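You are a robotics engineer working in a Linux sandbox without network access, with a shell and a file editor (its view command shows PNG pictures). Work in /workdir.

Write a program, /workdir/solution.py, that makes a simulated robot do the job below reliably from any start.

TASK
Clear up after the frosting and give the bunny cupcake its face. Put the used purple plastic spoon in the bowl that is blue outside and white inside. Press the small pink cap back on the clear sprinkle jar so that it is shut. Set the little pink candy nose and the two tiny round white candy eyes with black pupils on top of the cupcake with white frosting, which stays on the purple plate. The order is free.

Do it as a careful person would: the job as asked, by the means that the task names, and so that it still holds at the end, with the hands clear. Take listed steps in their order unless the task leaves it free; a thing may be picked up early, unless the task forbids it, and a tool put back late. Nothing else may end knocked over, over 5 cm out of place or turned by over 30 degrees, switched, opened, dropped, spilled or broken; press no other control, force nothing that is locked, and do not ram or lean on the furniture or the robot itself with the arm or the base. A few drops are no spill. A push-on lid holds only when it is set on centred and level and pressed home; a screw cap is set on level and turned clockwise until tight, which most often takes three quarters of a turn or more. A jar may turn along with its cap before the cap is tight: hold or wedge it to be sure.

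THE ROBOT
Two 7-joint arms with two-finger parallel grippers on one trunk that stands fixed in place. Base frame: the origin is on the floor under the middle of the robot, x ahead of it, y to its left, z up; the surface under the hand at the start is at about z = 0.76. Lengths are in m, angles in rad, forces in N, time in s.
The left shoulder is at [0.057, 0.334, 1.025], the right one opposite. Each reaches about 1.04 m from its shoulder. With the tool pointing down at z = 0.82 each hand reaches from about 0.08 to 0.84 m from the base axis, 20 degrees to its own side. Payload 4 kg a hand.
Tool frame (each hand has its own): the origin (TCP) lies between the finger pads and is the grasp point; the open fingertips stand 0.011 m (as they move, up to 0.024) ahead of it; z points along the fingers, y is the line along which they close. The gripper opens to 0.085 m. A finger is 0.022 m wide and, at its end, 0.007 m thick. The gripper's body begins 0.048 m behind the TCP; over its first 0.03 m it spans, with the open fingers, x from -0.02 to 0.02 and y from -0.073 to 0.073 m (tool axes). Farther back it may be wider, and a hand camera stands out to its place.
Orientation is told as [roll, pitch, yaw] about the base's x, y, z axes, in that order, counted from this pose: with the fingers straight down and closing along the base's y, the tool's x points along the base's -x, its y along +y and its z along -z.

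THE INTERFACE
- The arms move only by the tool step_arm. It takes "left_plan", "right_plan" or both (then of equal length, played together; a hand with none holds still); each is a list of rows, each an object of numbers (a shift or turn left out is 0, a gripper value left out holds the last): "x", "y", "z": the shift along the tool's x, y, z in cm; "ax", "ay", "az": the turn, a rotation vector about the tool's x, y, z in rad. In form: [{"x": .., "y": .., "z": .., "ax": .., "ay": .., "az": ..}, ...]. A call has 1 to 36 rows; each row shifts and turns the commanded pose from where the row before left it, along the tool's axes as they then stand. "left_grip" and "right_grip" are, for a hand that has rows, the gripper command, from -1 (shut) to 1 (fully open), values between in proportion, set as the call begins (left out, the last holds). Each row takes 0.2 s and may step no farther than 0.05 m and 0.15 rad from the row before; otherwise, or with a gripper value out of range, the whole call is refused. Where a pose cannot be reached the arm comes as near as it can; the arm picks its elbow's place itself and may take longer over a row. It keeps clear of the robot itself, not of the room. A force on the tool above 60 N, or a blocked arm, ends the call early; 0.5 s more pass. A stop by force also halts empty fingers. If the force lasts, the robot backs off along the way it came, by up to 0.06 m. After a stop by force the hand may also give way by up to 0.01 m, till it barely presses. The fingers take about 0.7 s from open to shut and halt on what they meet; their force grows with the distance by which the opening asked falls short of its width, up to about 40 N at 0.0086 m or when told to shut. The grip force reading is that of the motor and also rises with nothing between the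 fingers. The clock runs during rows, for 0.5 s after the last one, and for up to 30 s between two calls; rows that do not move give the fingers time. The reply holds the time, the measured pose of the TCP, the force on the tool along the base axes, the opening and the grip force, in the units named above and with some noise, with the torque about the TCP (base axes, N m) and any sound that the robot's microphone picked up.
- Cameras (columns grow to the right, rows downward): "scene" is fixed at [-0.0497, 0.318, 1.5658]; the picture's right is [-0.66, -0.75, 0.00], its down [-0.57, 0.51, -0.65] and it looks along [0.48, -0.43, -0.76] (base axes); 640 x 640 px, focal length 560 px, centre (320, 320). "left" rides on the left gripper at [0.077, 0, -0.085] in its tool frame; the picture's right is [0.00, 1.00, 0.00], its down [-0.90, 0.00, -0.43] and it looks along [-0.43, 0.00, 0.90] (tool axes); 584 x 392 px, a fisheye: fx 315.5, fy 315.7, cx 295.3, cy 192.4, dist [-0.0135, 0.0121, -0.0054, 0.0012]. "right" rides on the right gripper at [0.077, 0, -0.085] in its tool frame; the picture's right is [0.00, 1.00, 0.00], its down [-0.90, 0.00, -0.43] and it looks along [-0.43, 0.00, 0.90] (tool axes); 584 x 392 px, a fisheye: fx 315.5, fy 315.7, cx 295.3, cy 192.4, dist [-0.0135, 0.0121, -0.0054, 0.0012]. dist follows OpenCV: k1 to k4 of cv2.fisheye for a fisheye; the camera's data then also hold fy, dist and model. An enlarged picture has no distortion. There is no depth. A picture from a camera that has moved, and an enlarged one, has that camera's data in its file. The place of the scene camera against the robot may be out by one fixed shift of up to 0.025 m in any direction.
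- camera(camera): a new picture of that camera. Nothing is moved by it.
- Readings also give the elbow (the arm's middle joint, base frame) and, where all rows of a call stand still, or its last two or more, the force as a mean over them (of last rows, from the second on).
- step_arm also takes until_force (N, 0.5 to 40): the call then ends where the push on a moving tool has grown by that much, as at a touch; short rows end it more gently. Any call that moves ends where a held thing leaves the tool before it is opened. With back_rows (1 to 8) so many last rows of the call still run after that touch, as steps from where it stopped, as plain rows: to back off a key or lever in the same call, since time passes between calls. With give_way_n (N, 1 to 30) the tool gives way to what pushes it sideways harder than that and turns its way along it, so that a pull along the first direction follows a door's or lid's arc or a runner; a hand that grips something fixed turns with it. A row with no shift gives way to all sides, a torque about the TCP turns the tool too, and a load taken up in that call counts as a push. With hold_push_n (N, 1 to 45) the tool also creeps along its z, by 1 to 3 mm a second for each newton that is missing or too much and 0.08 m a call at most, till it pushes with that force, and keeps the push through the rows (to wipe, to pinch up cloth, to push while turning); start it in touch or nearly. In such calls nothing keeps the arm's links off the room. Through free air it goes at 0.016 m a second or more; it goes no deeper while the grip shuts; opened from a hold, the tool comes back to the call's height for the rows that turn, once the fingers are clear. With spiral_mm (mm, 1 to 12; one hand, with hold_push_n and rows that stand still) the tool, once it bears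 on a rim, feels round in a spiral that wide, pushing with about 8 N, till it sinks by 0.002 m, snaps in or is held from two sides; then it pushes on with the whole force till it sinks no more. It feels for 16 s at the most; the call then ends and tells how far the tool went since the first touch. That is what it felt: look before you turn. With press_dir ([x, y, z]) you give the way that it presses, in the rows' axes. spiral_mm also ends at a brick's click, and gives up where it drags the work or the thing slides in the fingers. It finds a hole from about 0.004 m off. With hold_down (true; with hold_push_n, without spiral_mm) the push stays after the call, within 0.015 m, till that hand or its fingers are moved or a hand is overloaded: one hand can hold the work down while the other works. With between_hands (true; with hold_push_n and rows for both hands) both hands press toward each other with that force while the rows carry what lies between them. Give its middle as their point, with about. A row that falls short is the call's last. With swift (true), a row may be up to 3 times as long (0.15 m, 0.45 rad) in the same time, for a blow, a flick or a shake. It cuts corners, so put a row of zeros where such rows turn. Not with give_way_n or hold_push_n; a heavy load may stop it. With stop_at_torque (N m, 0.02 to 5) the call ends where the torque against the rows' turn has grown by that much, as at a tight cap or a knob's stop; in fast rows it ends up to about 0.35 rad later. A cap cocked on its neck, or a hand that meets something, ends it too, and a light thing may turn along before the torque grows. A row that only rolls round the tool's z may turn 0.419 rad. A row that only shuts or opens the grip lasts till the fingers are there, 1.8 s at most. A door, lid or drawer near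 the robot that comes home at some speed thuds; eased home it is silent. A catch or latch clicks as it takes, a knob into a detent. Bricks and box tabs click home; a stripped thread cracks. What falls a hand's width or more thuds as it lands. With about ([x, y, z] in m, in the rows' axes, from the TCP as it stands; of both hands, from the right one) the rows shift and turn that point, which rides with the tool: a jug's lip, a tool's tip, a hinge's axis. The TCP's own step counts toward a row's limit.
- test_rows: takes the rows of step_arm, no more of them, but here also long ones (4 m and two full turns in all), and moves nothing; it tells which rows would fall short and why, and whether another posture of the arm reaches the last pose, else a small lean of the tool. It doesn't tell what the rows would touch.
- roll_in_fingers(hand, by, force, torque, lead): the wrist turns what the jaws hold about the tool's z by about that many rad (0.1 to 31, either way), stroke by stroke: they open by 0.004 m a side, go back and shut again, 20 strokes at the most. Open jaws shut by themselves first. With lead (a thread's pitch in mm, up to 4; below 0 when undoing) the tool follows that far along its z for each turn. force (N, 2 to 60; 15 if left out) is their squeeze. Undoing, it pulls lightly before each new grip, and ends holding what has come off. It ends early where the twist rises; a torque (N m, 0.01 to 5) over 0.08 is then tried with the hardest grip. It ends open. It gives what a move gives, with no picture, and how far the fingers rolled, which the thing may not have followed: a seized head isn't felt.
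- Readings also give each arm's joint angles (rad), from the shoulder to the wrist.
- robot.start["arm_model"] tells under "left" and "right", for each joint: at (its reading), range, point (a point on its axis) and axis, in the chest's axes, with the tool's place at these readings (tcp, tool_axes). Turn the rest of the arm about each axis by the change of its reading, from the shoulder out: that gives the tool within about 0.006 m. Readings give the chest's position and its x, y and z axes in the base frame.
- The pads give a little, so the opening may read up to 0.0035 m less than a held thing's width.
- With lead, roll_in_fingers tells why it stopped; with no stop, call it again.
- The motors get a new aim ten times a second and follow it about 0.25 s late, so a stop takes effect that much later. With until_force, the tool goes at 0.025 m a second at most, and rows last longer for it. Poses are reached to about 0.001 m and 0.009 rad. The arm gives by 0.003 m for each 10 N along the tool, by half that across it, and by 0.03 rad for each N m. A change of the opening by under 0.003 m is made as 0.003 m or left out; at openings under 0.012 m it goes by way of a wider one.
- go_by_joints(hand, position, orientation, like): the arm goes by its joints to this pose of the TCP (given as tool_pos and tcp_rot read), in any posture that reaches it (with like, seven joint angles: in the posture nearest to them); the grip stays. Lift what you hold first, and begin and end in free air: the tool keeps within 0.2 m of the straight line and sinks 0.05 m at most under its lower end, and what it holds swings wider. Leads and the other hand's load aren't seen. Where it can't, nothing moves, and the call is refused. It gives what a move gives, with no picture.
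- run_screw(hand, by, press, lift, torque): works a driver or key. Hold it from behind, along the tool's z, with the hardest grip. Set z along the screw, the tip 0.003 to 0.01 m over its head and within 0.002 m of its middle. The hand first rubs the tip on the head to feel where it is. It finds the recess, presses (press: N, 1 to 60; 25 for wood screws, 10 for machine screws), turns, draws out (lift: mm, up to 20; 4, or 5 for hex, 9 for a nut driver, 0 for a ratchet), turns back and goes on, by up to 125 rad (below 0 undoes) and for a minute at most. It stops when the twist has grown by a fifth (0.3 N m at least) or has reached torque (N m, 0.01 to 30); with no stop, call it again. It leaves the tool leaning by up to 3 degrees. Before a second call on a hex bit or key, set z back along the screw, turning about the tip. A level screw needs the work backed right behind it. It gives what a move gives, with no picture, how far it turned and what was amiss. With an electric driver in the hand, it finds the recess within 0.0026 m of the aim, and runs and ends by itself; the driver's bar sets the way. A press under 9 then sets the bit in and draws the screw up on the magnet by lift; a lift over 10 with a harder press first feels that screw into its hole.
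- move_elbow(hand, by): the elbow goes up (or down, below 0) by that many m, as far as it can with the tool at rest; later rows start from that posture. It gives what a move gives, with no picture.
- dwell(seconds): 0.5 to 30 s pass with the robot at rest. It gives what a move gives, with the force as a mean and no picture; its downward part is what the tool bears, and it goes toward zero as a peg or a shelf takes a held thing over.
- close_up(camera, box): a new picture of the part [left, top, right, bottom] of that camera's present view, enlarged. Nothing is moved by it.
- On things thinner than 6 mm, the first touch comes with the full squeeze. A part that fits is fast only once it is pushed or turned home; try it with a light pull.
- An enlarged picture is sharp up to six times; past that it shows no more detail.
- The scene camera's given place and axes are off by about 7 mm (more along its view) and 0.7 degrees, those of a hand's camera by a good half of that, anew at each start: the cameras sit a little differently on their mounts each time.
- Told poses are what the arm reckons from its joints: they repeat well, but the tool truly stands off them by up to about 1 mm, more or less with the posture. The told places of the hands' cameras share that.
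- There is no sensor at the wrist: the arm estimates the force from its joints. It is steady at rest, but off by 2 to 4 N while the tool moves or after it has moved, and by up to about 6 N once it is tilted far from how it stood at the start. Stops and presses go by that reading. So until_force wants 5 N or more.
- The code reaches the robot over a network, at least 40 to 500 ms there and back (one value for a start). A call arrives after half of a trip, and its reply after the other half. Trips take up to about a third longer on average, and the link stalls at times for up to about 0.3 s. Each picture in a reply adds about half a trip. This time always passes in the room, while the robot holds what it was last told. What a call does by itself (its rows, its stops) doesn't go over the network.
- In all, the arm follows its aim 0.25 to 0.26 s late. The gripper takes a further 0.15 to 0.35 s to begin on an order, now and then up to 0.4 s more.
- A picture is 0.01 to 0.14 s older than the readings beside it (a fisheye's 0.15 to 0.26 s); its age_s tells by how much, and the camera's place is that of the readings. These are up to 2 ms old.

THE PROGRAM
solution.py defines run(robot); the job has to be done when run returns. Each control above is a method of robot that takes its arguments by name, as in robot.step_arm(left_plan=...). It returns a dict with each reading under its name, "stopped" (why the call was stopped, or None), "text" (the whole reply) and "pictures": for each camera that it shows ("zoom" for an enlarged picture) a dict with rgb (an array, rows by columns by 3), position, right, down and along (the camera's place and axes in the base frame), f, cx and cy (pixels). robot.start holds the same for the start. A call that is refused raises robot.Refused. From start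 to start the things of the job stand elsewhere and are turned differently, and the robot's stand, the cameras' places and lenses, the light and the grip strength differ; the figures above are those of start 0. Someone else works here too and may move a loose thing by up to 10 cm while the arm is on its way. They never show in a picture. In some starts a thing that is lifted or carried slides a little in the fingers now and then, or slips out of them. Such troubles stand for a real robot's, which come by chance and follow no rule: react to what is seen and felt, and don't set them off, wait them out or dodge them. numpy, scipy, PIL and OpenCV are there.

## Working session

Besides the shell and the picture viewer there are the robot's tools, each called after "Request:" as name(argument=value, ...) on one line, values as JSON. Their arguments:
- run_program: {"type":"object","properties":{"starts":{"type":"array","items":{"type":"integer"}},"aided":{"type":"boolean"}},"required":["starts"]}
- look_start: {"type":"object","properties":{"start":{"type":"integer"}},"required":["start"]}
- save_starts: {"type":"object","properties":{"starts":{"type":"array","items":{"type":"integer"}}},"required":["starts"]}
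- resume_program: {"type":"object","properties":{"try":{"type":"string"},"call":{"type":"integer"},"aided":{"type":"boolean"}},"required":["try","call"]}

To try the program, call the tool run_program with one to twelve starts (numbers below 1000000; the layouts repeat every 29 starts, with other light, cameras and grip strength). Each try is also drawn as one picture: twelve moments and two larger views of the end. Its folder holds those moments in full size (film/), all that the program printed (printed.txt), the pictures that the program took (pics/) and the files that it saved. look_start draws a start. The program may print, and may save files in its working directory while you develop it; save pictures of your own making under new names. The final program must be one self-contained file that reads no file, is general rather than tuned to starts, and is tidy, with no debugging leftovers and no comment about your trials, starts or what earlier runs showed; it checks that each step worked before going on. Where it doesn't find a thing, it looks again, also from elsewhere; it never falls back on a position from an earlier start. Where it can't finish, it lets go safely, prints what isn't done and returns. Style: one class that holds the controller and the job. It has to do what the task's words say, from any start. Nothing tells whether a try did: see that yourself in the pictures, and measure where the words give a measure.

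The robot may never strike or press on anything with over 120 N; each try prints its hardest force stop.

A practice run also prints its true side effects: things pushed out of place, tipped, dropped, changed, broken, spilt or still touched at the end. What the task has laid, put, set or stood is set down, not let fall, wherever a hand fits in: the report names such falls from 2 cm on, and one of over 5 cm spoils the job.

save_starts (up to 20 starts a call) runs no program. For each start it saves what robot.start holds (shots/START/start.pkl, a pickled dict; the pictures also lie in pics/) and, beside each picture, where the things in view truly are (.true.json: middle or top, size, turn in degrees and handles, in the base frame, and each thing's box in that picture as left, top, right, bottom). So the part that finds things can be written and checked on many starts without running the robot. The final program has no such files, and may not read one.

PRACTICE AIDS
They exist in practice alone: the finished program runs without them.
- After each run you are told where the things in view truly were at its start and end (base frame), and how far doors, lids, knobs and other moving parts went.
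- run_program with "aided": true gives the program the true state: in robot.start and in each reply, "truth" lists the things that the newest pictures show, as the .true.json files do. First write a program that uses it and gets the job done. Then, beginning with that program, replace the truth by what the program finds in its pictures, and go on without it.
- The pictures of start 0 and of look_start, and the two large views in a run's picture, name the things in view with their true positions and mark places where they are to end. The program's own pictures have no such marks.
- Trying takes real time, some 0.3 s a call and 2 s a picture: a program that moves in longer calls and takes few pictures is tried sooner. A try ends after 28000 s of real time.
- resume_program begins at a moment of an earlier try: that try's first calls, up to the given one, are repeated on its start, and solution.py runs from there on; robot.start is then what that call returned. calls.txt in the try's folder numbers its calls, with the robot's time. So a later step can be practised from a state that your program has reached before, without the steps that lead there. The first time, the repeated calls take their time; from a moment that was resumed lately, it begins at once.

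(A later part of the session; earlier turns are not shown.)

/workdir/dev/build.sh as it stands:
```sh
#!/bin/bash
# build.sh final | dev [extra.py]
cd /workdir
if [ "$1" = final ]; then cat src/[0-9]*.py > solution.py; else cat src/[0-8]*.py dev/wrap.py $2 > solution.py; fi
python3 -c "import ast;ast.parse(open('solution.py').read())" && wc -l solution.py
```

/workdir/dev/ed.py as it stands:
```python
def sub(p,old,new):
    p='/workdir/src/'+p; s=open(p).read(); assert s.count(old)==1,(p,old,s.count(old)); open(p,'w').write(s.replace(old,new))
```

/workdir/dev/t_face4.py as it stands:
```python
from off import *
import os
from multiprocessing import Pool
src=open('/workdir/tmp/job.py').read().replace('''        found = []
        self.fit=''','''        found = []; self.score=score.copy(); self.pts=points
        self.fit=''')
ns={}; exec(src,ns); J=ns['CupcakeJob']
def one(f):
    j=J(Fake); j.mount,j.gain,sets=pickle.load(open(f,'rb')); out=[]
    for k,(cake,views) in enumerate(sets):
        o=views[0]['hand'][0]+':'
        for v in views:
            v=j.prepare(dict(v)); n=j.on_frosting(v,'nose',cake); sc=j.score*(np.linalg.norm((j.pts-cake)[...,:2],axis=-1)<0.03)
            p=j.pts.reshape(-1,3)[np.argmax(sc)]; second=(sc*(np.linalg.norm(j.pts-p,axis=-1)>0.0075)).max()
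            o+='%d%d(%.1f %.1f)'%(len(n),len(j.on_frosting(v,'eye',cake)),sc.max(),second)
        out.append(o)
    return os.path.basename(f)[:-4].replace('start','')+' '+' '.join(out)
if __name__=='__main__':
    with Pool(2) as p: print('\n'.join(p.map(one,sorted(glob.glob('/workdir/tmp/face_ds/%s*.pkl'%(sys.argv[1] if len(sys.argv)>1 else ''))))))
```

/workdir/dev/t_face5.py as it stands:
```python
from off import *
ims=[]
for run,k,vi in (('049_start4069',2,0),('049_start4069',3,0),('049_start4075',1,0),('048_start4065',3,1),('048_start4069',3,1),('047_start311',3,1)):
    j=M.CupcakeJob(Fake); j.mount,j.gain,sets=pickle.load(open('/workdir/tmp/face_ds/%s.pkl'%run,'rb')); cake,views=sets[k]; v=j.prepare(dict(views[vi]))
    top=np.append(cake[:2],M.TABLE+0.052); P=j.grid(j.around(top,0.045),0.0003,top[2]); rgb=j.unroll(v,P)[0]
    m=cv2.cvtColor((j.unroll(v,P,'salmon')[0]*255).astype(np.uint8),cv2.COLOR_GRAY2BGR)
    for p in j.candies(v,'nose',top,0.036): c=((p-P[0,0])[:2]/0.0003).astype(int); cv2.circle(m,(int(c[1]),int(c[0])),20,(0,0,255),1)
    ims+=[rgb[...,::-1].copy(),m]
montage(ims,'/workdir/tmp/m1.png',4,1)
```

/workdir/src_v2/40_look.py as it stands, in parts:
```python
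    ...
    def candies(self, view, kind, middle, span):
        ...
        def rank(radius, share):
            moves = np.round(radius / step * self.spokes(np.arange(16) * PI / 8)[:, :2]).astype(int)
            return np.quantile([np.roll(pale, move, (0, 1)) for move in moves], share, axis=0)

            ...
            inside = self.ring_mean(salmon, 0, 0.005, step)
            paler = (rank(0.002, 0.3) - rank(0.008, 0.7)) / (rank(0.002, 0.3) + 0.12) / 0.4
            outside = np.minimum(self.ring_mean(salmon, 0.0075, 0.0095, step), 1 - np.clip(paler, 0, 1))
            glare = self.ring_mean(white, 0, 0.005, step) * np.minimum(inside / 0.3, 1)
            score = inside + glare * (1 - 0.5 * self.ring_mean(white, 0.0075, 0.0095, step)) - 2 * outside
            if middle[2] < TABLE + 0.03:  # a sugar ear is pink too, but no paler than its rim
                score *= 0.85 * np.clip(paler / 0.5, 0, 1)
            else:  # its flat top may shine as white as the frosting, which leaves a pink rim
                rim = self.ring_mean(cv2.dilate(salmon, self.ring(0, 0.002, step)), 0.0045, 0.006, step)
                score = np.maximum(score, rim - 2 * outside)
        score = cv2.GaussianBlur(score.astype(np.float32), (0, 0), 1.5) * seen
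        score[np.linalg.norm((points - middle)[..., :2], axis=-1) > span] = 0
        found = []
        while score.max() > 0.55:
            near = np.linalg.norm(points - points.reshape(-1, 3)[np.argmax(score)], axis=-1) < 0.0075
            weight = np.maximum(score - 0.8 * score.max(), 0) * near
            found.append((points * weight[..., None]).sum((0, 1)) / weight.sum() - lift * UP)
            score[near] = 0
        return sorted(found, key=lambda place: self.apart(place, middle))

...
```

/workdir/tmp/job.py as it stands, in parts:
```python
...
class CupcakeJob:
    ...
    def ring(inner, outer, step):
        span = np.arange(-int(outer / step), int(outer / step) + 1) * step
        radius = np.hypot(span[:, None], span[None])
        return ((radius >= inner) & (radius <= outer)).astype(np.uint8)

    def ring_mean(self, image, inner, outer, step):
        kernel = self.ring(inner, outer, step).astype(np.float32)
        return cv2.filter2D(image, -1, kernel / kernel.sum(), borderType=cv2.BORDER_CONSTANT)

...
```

```bash
cd /workdir/dev; python3 - <<'E'
from ed import sub
sub('40_look.py','''                rim = self.ring_mean(cv2.dilate(salmon, self.ring(0, 0.002, step)), 0.0045, 0.006, step)
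                score = np.maximum(score, rim - 2 * outside)
''','''                rim = self.ring_mean(cv2.dilate(salmon, self.ring(0, 0.002, step)), 0.0045, 0.006, step)
                pupil = cv2.erode(green, self.ring(0, 0.004, step)) < 0.5 * rank(0.003, 0.7)
                score = np.maximum(score, rim - 2 * outside) * ~pupil
''')
E
OMP_NUM_THREADS=1 python3 t_face4.py; python3 t_face5.py
```

```text
047_302 r:00(0.4 0.3)00(0.4 0.3) r:10(1.4 0.4)10(1.0 0.4) l:11(1.0 0.3)11(1.0 0.4) r:12(1.0 0.3)12(1.0 0.4)
047_309 r:00(0.4 0.3)00(0.4 0.4) r:10(1.0 0.4)10(1.0 0.3) l:11(1.0 0.3)11(1.0 0.4) l:12(1.0 0.3)12(1.0 0.3)
047_310 r:00(0.3 0.3)00(0.3 0.3) r:00(0.4 0.3)00(0.4 0.3) r:00(0.4 0.4)00(0.4 0.3) r:00(0.4 0.3)00(0.4 0.4) r:00(0.3 0.3)00(0.4 0.3) r:10(1.4 0.3)10(1.0 0.3) l:11(1.4 0.3)11(1.0 0.4) l:12(1.4 0.4)12(1.0 0.4) r:12(1.0 0.3)12(1.0 0.4)
047_311 l:00(0.4 0.4)00(0.4 0.3) l:10(1.0 0.4)10(1.3 0.4) l:10(1.0 0.4)10(1.4 0.4) l:11(1.0 0.4)10(1.4 0.4) l:11(1.0 0.4)11(1.0 0.3) l:12(1.0 0.3)11(1.2 0.4)
047_312 r:00(0.4 0.3)00(0.4 0.4) r:00(0.5 0.4)00(0.4 0.4)
047_313 r:10(1.0 0.4)10(1.0 0.4) l:11(1.0 0.3)11(1.0 0.4) r:12(1.0 0.4)12(1.0 0.4)
047_314 l:00(0.4 0.4)00(0.4 0.3) l:10(1.0 0.4)10(1.0 0.4) l:11(1.0 0.4)11(1.0 0.4) l:12(1.0 0.4)12(1.0 0.4)
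047_315 r:00(0.4 0.4)00(0.4 0.4) l:10(1.0 0.3)10(1.0 0.3) l:11(1.0 0.3)11(1.0 0.4) l:12(1.0 0.3)12(1.0 0.3)
047_316 r:00(0.4 0.3)00(0.4 0.3) l:10(1.0 0.4)10(1.0 0.4) l:11(1.0 0.4)11(1.0 0.4) l:12(1.0 0.3)12(1.0 0.4)
047_317 r:00(0.4 0.3)00(0.4 0.3) l:10(1.0 0.3)10(1.0 0.3) l:11(1.0 0.3)11(1.0 0.4) r:12(1.0 0.4)12(1.0 0.3)
047_318 r:00(0.4 0.4)00(0.4 0.4) l:11(1.0 0.3)11(1.0 0.3) l:12(1.1 0.3)12(1.0 0.4)
047_341 r:00(0.3 0.3)00(0.4 0.3) r:00(0.4 0.4)00(0.4 0.3) l:10(1.0 0.4)10(1.0 0.4) l:11(1.0 0.4)11(1.0 0.4) l:12(1.0 0.4)12(1.0 0.3)
048_4060 l:00(0.3 0.3)00(0.4 0.4) l:10(1.1 0.3)10(1.0 0.4) l:11(1.4 0.3)11(1.0 0.4) l:12(1.4 0.3)12(1.0 0.4)
048_4061 r:00(0.4 0.3)00(0.3 0.3) r:00(0.4 0.4)00(0.4 0.4) l:11(1.0 0.3)11(1.0 0.4) l:12(1.0 0.3)12(1.0 0.4)
048_4062 r:00(0.4 0.3)00(0.3 0.3) r:10(1.0 0.4)10(1.0 0.4) r:11(1.0 0.3)11(1.0 0.4) r:12(1.0 0.3)12(1.0 0.3)
048_4063 r:10(1.0 0.4)10(1.0 0.4) r:11(1.0 0.4)11(1.0 0.4) l:12(1.0 0.3)12(1.0 0.3)
048_4064 r:00(0.4 0.3)00(0.3 0.3) l:10(1.0 0.4)10(1.0 0.4) l:12(1.2 0.3)12(1.0 0.3)
048_4065 l:00(0.3 0.3)00(0.4 0.4) l:10(1.0 0.3)10(1.1 0.4) l:11(1.0 0.3)10(1.0 0.4) l:12(1.4 0.3)10(0.7 0.4)
048_4066 r:10(1.0 0.3)10(1.0 0.3) r:11(1.3 0.3)11(1.0 0.3) l:12(1.0 0.3)12(1.0 0.4)
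048_4067 l:00(0.3 0.3)00(0.3 0.3) l:00(0.3 0.3)00(0.4 0.4) l:10(1.0 0.3)10(1.0 0.4) l:11(1.0 0.3)11(1.0 0.4) l:12(1.0 0.3)12(1.0 0.4)
048_4068 r:00(0.3 0.3)00(0.4 0.4) l:10(1.0 0.4)10(1.0 0.3) l:11(1.0 0.3)11(1.0 0.4) l:12(1.0 0.4)12(1.0 0.4)
048_4069 r:00(0.3 0.3)00(0.4 0.4) l:10(1.4 0.4)10(1.0 0.4) l:11(1.0 0.4)11(1.0 0.4) l:12(1.1 0.5)10(1.0 0.4)
048_4070 r:00(0.3 0.3)00(0.4 0.3) r:00(0.4 0.4)00(0.4 0.4) l:10(1.0 0.3)10(1.0 0.3) l:11(1.0 0.4)11(1.0 0.3) l:12(1.0 0.3)12(1.0 0.4)
048_4071 r:00(0.4 0.3)00(0.4 0.3) r:11(1.0 0.4)11(1.0 0.4) r:11(1.0 0.4)11(1.0 0.4) l:12(1.0 0.3)12(1.0 0.4)
049_4069 r:00(0.3 0.3)00(0.3 0.3) l:10(1.5 0.4)10(1.0 0.4) l:21(1.0 0.6)11(1.1 0.4) l:12(1.2 0.5)11(1.4 0.4)
049_4072 r:00(0.4 0.4)00(0.4 0.4) r:10(1.0 0.4)10(1.0 0.4) l:11(1.0 0.4)11(1.0 0.4) r:12(1.1 0.3)12(1.0 0.4)
049_4073 r:00(0.3 0.3)00(0.3 0.3) r:10(1.0 0.3)10(1.0 0.4) l:11(1.0 0.3)11(1.3 0.4) l:12(1.1 0.3)12(1.0 0.3)
049_4074 l:00(0.3 0.3)00(0.4 0.3) l:10(1.0 0.3)10(1.0 0.3) l:11(1.4 0.3)11(1.0 0.4) l:12(1.0 0.3)12(1.0 0.4)
049_4075 r:00(0.4 0.3)00(0.4 0.3) r:00(0.7 0.4)00(0.4 0.4) l:10(1.4 0.4)10(1.0 0.4) r:11(1.1 0.4)11(1.0 0.4) r:12(1.0 0.4)12(1.0 0.4)
049_4076 r:00(0.4 0.3)00(0.3 0.3) l:10(1.0 0.4)10(1.0 0.4) l:11(1.0 0.3)11(1.0 0.4) l:12(1.0 0.4)12(1.0 0.4)
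049_4077 r:00(0.3 0.3)00(0.4 0.4) l:10(1.4 0.3)10(1.0 0.4) r:10(1.1 0.4)10(1.0 0.4) l:11(1.4 0.3)10(1.3 0.4) l:12(1.0 0.4)11(1.4 0.4)
049_4078 r:00(0.3 0.3)00(0.4 0.3) r:10(1.0 0.3)10(1.0 0.4) r:11(1.1 0.4)11(1.0 0.4) l:12(1.0 0.3)12(1.0 0.4)
```

View /workdir/tmp/m1.png

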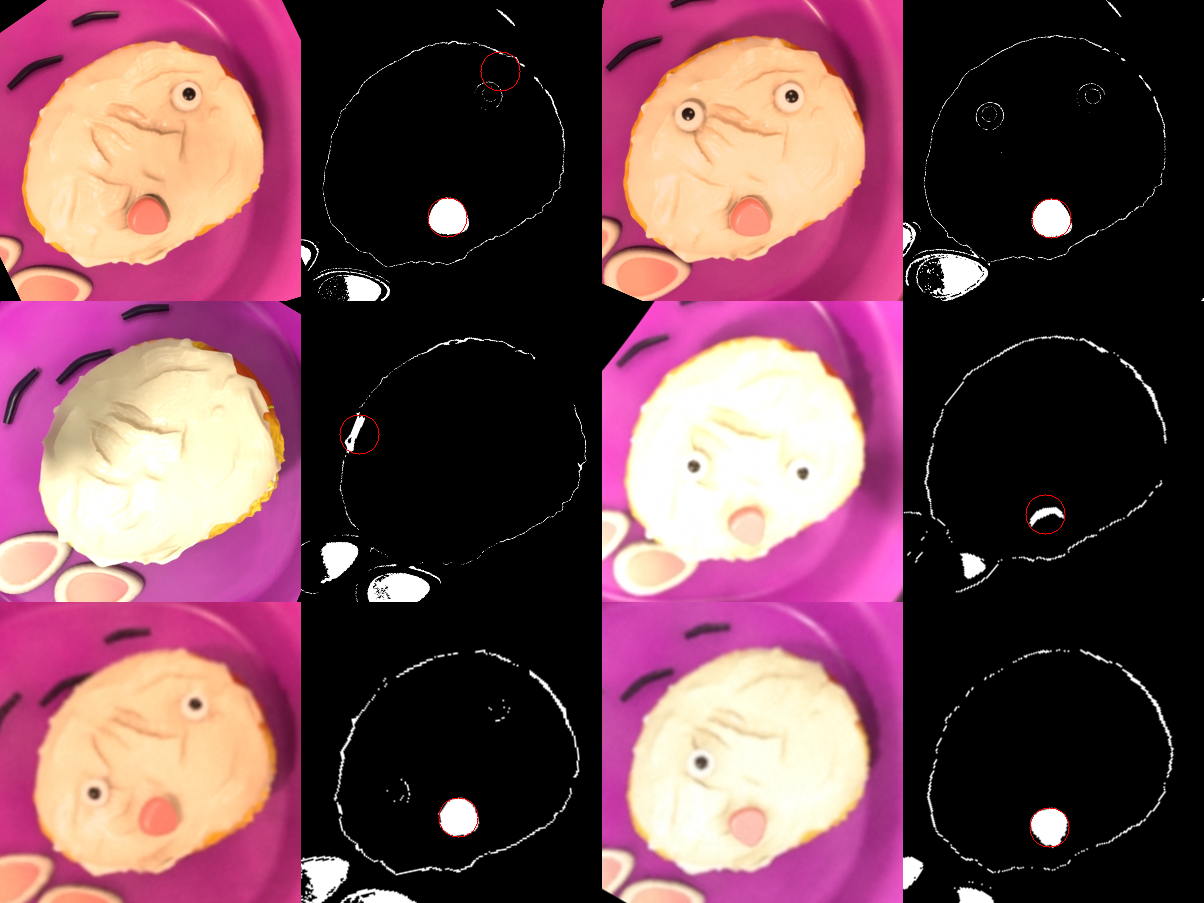

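```bash
cd /workdir/dev; python3 - <<'E'
from ed import sub
sub('40_look.py','''                pupil = cv2.erode(green, self.ring(0, 0.004, step)) < 0.5 * rank(0.003, 0.7)
                score = np.maximum(score, rim - 2 * outside) * ~pupil
''','''                by_pupil = cv2.erode(green, self.ring(0, 0.008, step)) < 0.45 * rank(0.003, 0.7)
                score = np.maximum(score, rim * ~by_pupil - 2 * outside)
''')
E
OMP_NUM_THREADS=1 python3 t_face4.py
```

```text
047_302 r:00(0.1 0.1)00(0.3 0.2) r:10(1.4 0.2)10(1.0 0.2) l:11(1.0 0.2)11(1.0 0.2) r:12(1.0 0.3)12(1.0 0.2)
047_309 r:00(0.1 0.1)00(0.2 0.2) r:10(1.0 0.2)10(1.0 0.2) l:11(1.0 0.2)11(1.0 0.2) l:12(1.0 0.2)12(1.0 0.2)
047_310 r:00(0.1 0.1)00(0.2 0.1) r:00(0.3 0.1)00(0.2 0.2) r:00(0.2 0.1)00(0.2 0.2) r:00(0.1 0.0)00(0.2 0.2) r:00(0.2 0.1)00(0.2 0.2) r:10(1.4 0.2)10(1.0 0.2) l:11(1.4 0.2)11(1.0 0.2) l:12(1.4 0.2)12(1.0 0.2) r:12(1.0 0.2)12(1.0 0.2)
047_311 l:00(0.2 0.1)00(0.2 0.2) l:10(1.0 0.2)10(1.3 0.2) l:10(1.0 0.3)10(1.4 0.2) l:11(1.0 0.3)10(1.4 0.2) l:11(1.0 0.2)11(1.0 0.2) l:12(1.0 0.3)11(1.2 0.2)
047_312 r:00(0.1 0.1)00(0.2 0.2) r:00(0.5 0.3)00(0.4 0.2)
047_313 r:10(1.0 0.2)10(1.0 0.2) l:11(1.0 0.2)11(1.0 0.2) r:12(1.0 0.2)12(1.0 0.2)
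047_314 l:00(0.1 0.1)00(0.2 0.2) l:10(1.0 0.2)10(1.0 0.3) l:11(1.0 0.2)11(1.0 0.2) l:12(1.0 0.2)12(1.0 0.3)
047_315 r:00(0.1 0.1)00(0.2 0.2) l:10(1.0 0.2)10(1.0 0.2) l:11(1.0 0.2)11(1.0 0.3) l:12(1.0 0.2)12(1.0 0.2)
047_316 r:00(0.1 0.1)00(0.2 0.2) l:10(1.0 0.2)10(1.0 0.2) l:11(1.0 0.2)11(1.0 0.2) l:12(1.0 0.2)12(1.0 0.2)
047_317 r:00(0.1 0.1)00(0.2 0.2) l:10(1.0 0.2)10(1.0 0.2) l:11(1.0 0.2)11(1.0 0.2) r:12(1.0 0.2)12(1.0 0.2)
047_318 r:00(0.1 0.1)00(0.2 0.2) l:11(1.0 0.2)11(0.9 0.3) l:12(1.1 0.2)12(1.0 0.2)
047_341 r:00(0.1 0.1)00(0.2 0.2) r:00(0.3 0.1)00(0.2 0.2) l:10(1.0 0.2)10(0.9 0.3) l:11(1.0 0.3)11(1.0 0.3) l:12(1.0 0.2)12(1.0 0.3)
048_4060 l:00(0.1 0.1)00(0.2 0.2) l:10(1.1 0.3)10(1.0 0.3) l:11(1.4 0.2)11(1.0 0.2) l:12(1.4 0.2)12(1.0 0.2)
048_4061 r:00(0.1 0.1)00(0.2 0.2) r:00(0.4 0.1)00(0.4 0.2) l:11(1.0 0.2)11(1.0 0.2) l:12(1.0 0.2)12(1.0 0.2)
048_4062 r:00(0.2 0.1)00(0.2 0.2) r:10(1.0 0.2)10(1.0 0.2) r:11(1.0 0.2)11(1.0 0.2) r:12(1.0 0.2)12(1.0 0.2)
048_4063 r:10(1.0 0.2)10(1.0 0.2) r:11(1.0 0.2)11(1.0 0.2) l:12(1.0 0.1)12(1.0 0.2)
048_4064 r:00(0.1 0.1)00(0.2 0.1) l:10(1.0 0.2)10(1.0 0.2) l:12(1.2 0.2)12(1.0 0.2)
048_4065 l:00(0.1 0.1)00(0.2 0.2) l:10(1.0 0.3)10(1.1 0.3) l:11(1.0 0.3)10(1.0 0.2) l:12(1.4 0.3)10(0.7 0.3)
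048_4066 r:10(1.0 0.2)10(1.0 0.2) r:11(1.3 0.2)11(1.0 0.2) l:12(1.0 0.3)12(1.0 0.2)
048_4067 l:00(0.2 0.1)00(0.2 0.2) l:00(0.1 0.1)00(0.2 0.2) l:10(1.0 0.3)10(1.0 0.2) l:11(1.0 0.3)11(1.0 0.3) l:12(1.0 0.2)12(1.0 0.3)
048_4068 r:00(0.2 0.1)00(0.2 0.2) l:10(1.0 0.3)10(1.0 0.3) l:11(1.0 0.3)11(1.0 0.2) l:12(1.0 0.3)12(1.0 0.2)
048_4069 r:00(0.1 0.1)00(0.2 0.2) l:10(1.4 0.2)10(1.0 0.2) l:11(1.0 0.3)11(1.0 0.3) l:12(1.1 0.2)10(1.0 0.2)
048_4070 r:00(0.1 0.1)00(0.2 0.2) r:00(0.2 0.1)00(0.3 0.2) l:10(1.0 0.2)10(1.0 0.2) l:11(1.0 0.2)11(1.0 0.2) l:12(1.0 0.3)12(1.0 0.2)
048_4071 r:00(0.1 0.1)00(0.2 0.2) r:11(1.0 0.2)11(1.0 0.2) r:11(1.0 0.2)11(1.0 0.2) l:12(1.0 0.2)12(1.0 0.2)
049_4069 r:00(0.1 0.1)00(0.2 0.2) l:10(1.5 0.2)10(1.0 0.3) l:11(1.0 0.2)11(1.1 0.3) l:12(1.2 0.3)11(1.4 0.4)
049_4072 r:00(0.2 0.1)00(0.2 0.2) r:10(1.0 0.3)10(1.0 0.2) l:11(1.0 0.2)11(1.0 0.2) r:12(1.1 0.3)12(1.0 0.2)
049_4073 r:00(0.1 0.1)00(0.2 0.2) r:10(1.0 0.3)10(1.0 0.2) l:11(1.0 0.2)11(1.3 0.2) l:12(1.1 0.3)12(1.0 0.3)
049_4074 l:00(0.1 0.1)00(0.2 0.2) l:10(1.0 0.2)10(1.0 0.2) l:11(1.4 0.2)11(1.0 0.3) l:12(1.0 0.2)12(1.0 0.2)
049_4075 r:00(0.1 0.1)00(0.2 0.2) r:00(0.7 0.2)00(0.3 0.2) l:10(1.4 0.2)10(1.0 0.2) r:11(1.1 0.2)11(1.0 0.2) r:12(1.0 0.2)12(1.0 0.2)
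049_4076 r:00(0.1 0.1)00(0.2 0.2) l:10(1.0 0.2)10(1.0 0.2) l:11(1.0 0.2)11(1.0 0.2) l:12(1.0 0.2)12(1.0 0.2)
049_4077 r:00(0.1 0.1)00(0.3 0.3) l:10(1.4 0.2)10(1.0 0.2) r:10(1.1 0.4)10(1.0 0.3) l:11(1.4 0.2)10(1.3 0.3) l:12(1.0 0.3)11(1.4 0.2)
049_4078 r:00(0.1 0.1)00(0.2 0.1) r:10(1.0 0.3)10(1.0 0.2) r:11(1.1 0.3)11(1.0 0.2) l:12(1.0 0.3)12(1.0 0.2)
```

```bash
cd /workdir; dev/build.sh final; awk 'length>120' solution.py | wc -l; cp solution.py dev/final_v3.py; rm -rf src_v3; cp -r src src_v3; python3 -m pyflakes solution.py 2>&1 | head
```

```text
1502 solution.py
0
python3.13: No module named pyflakes
```

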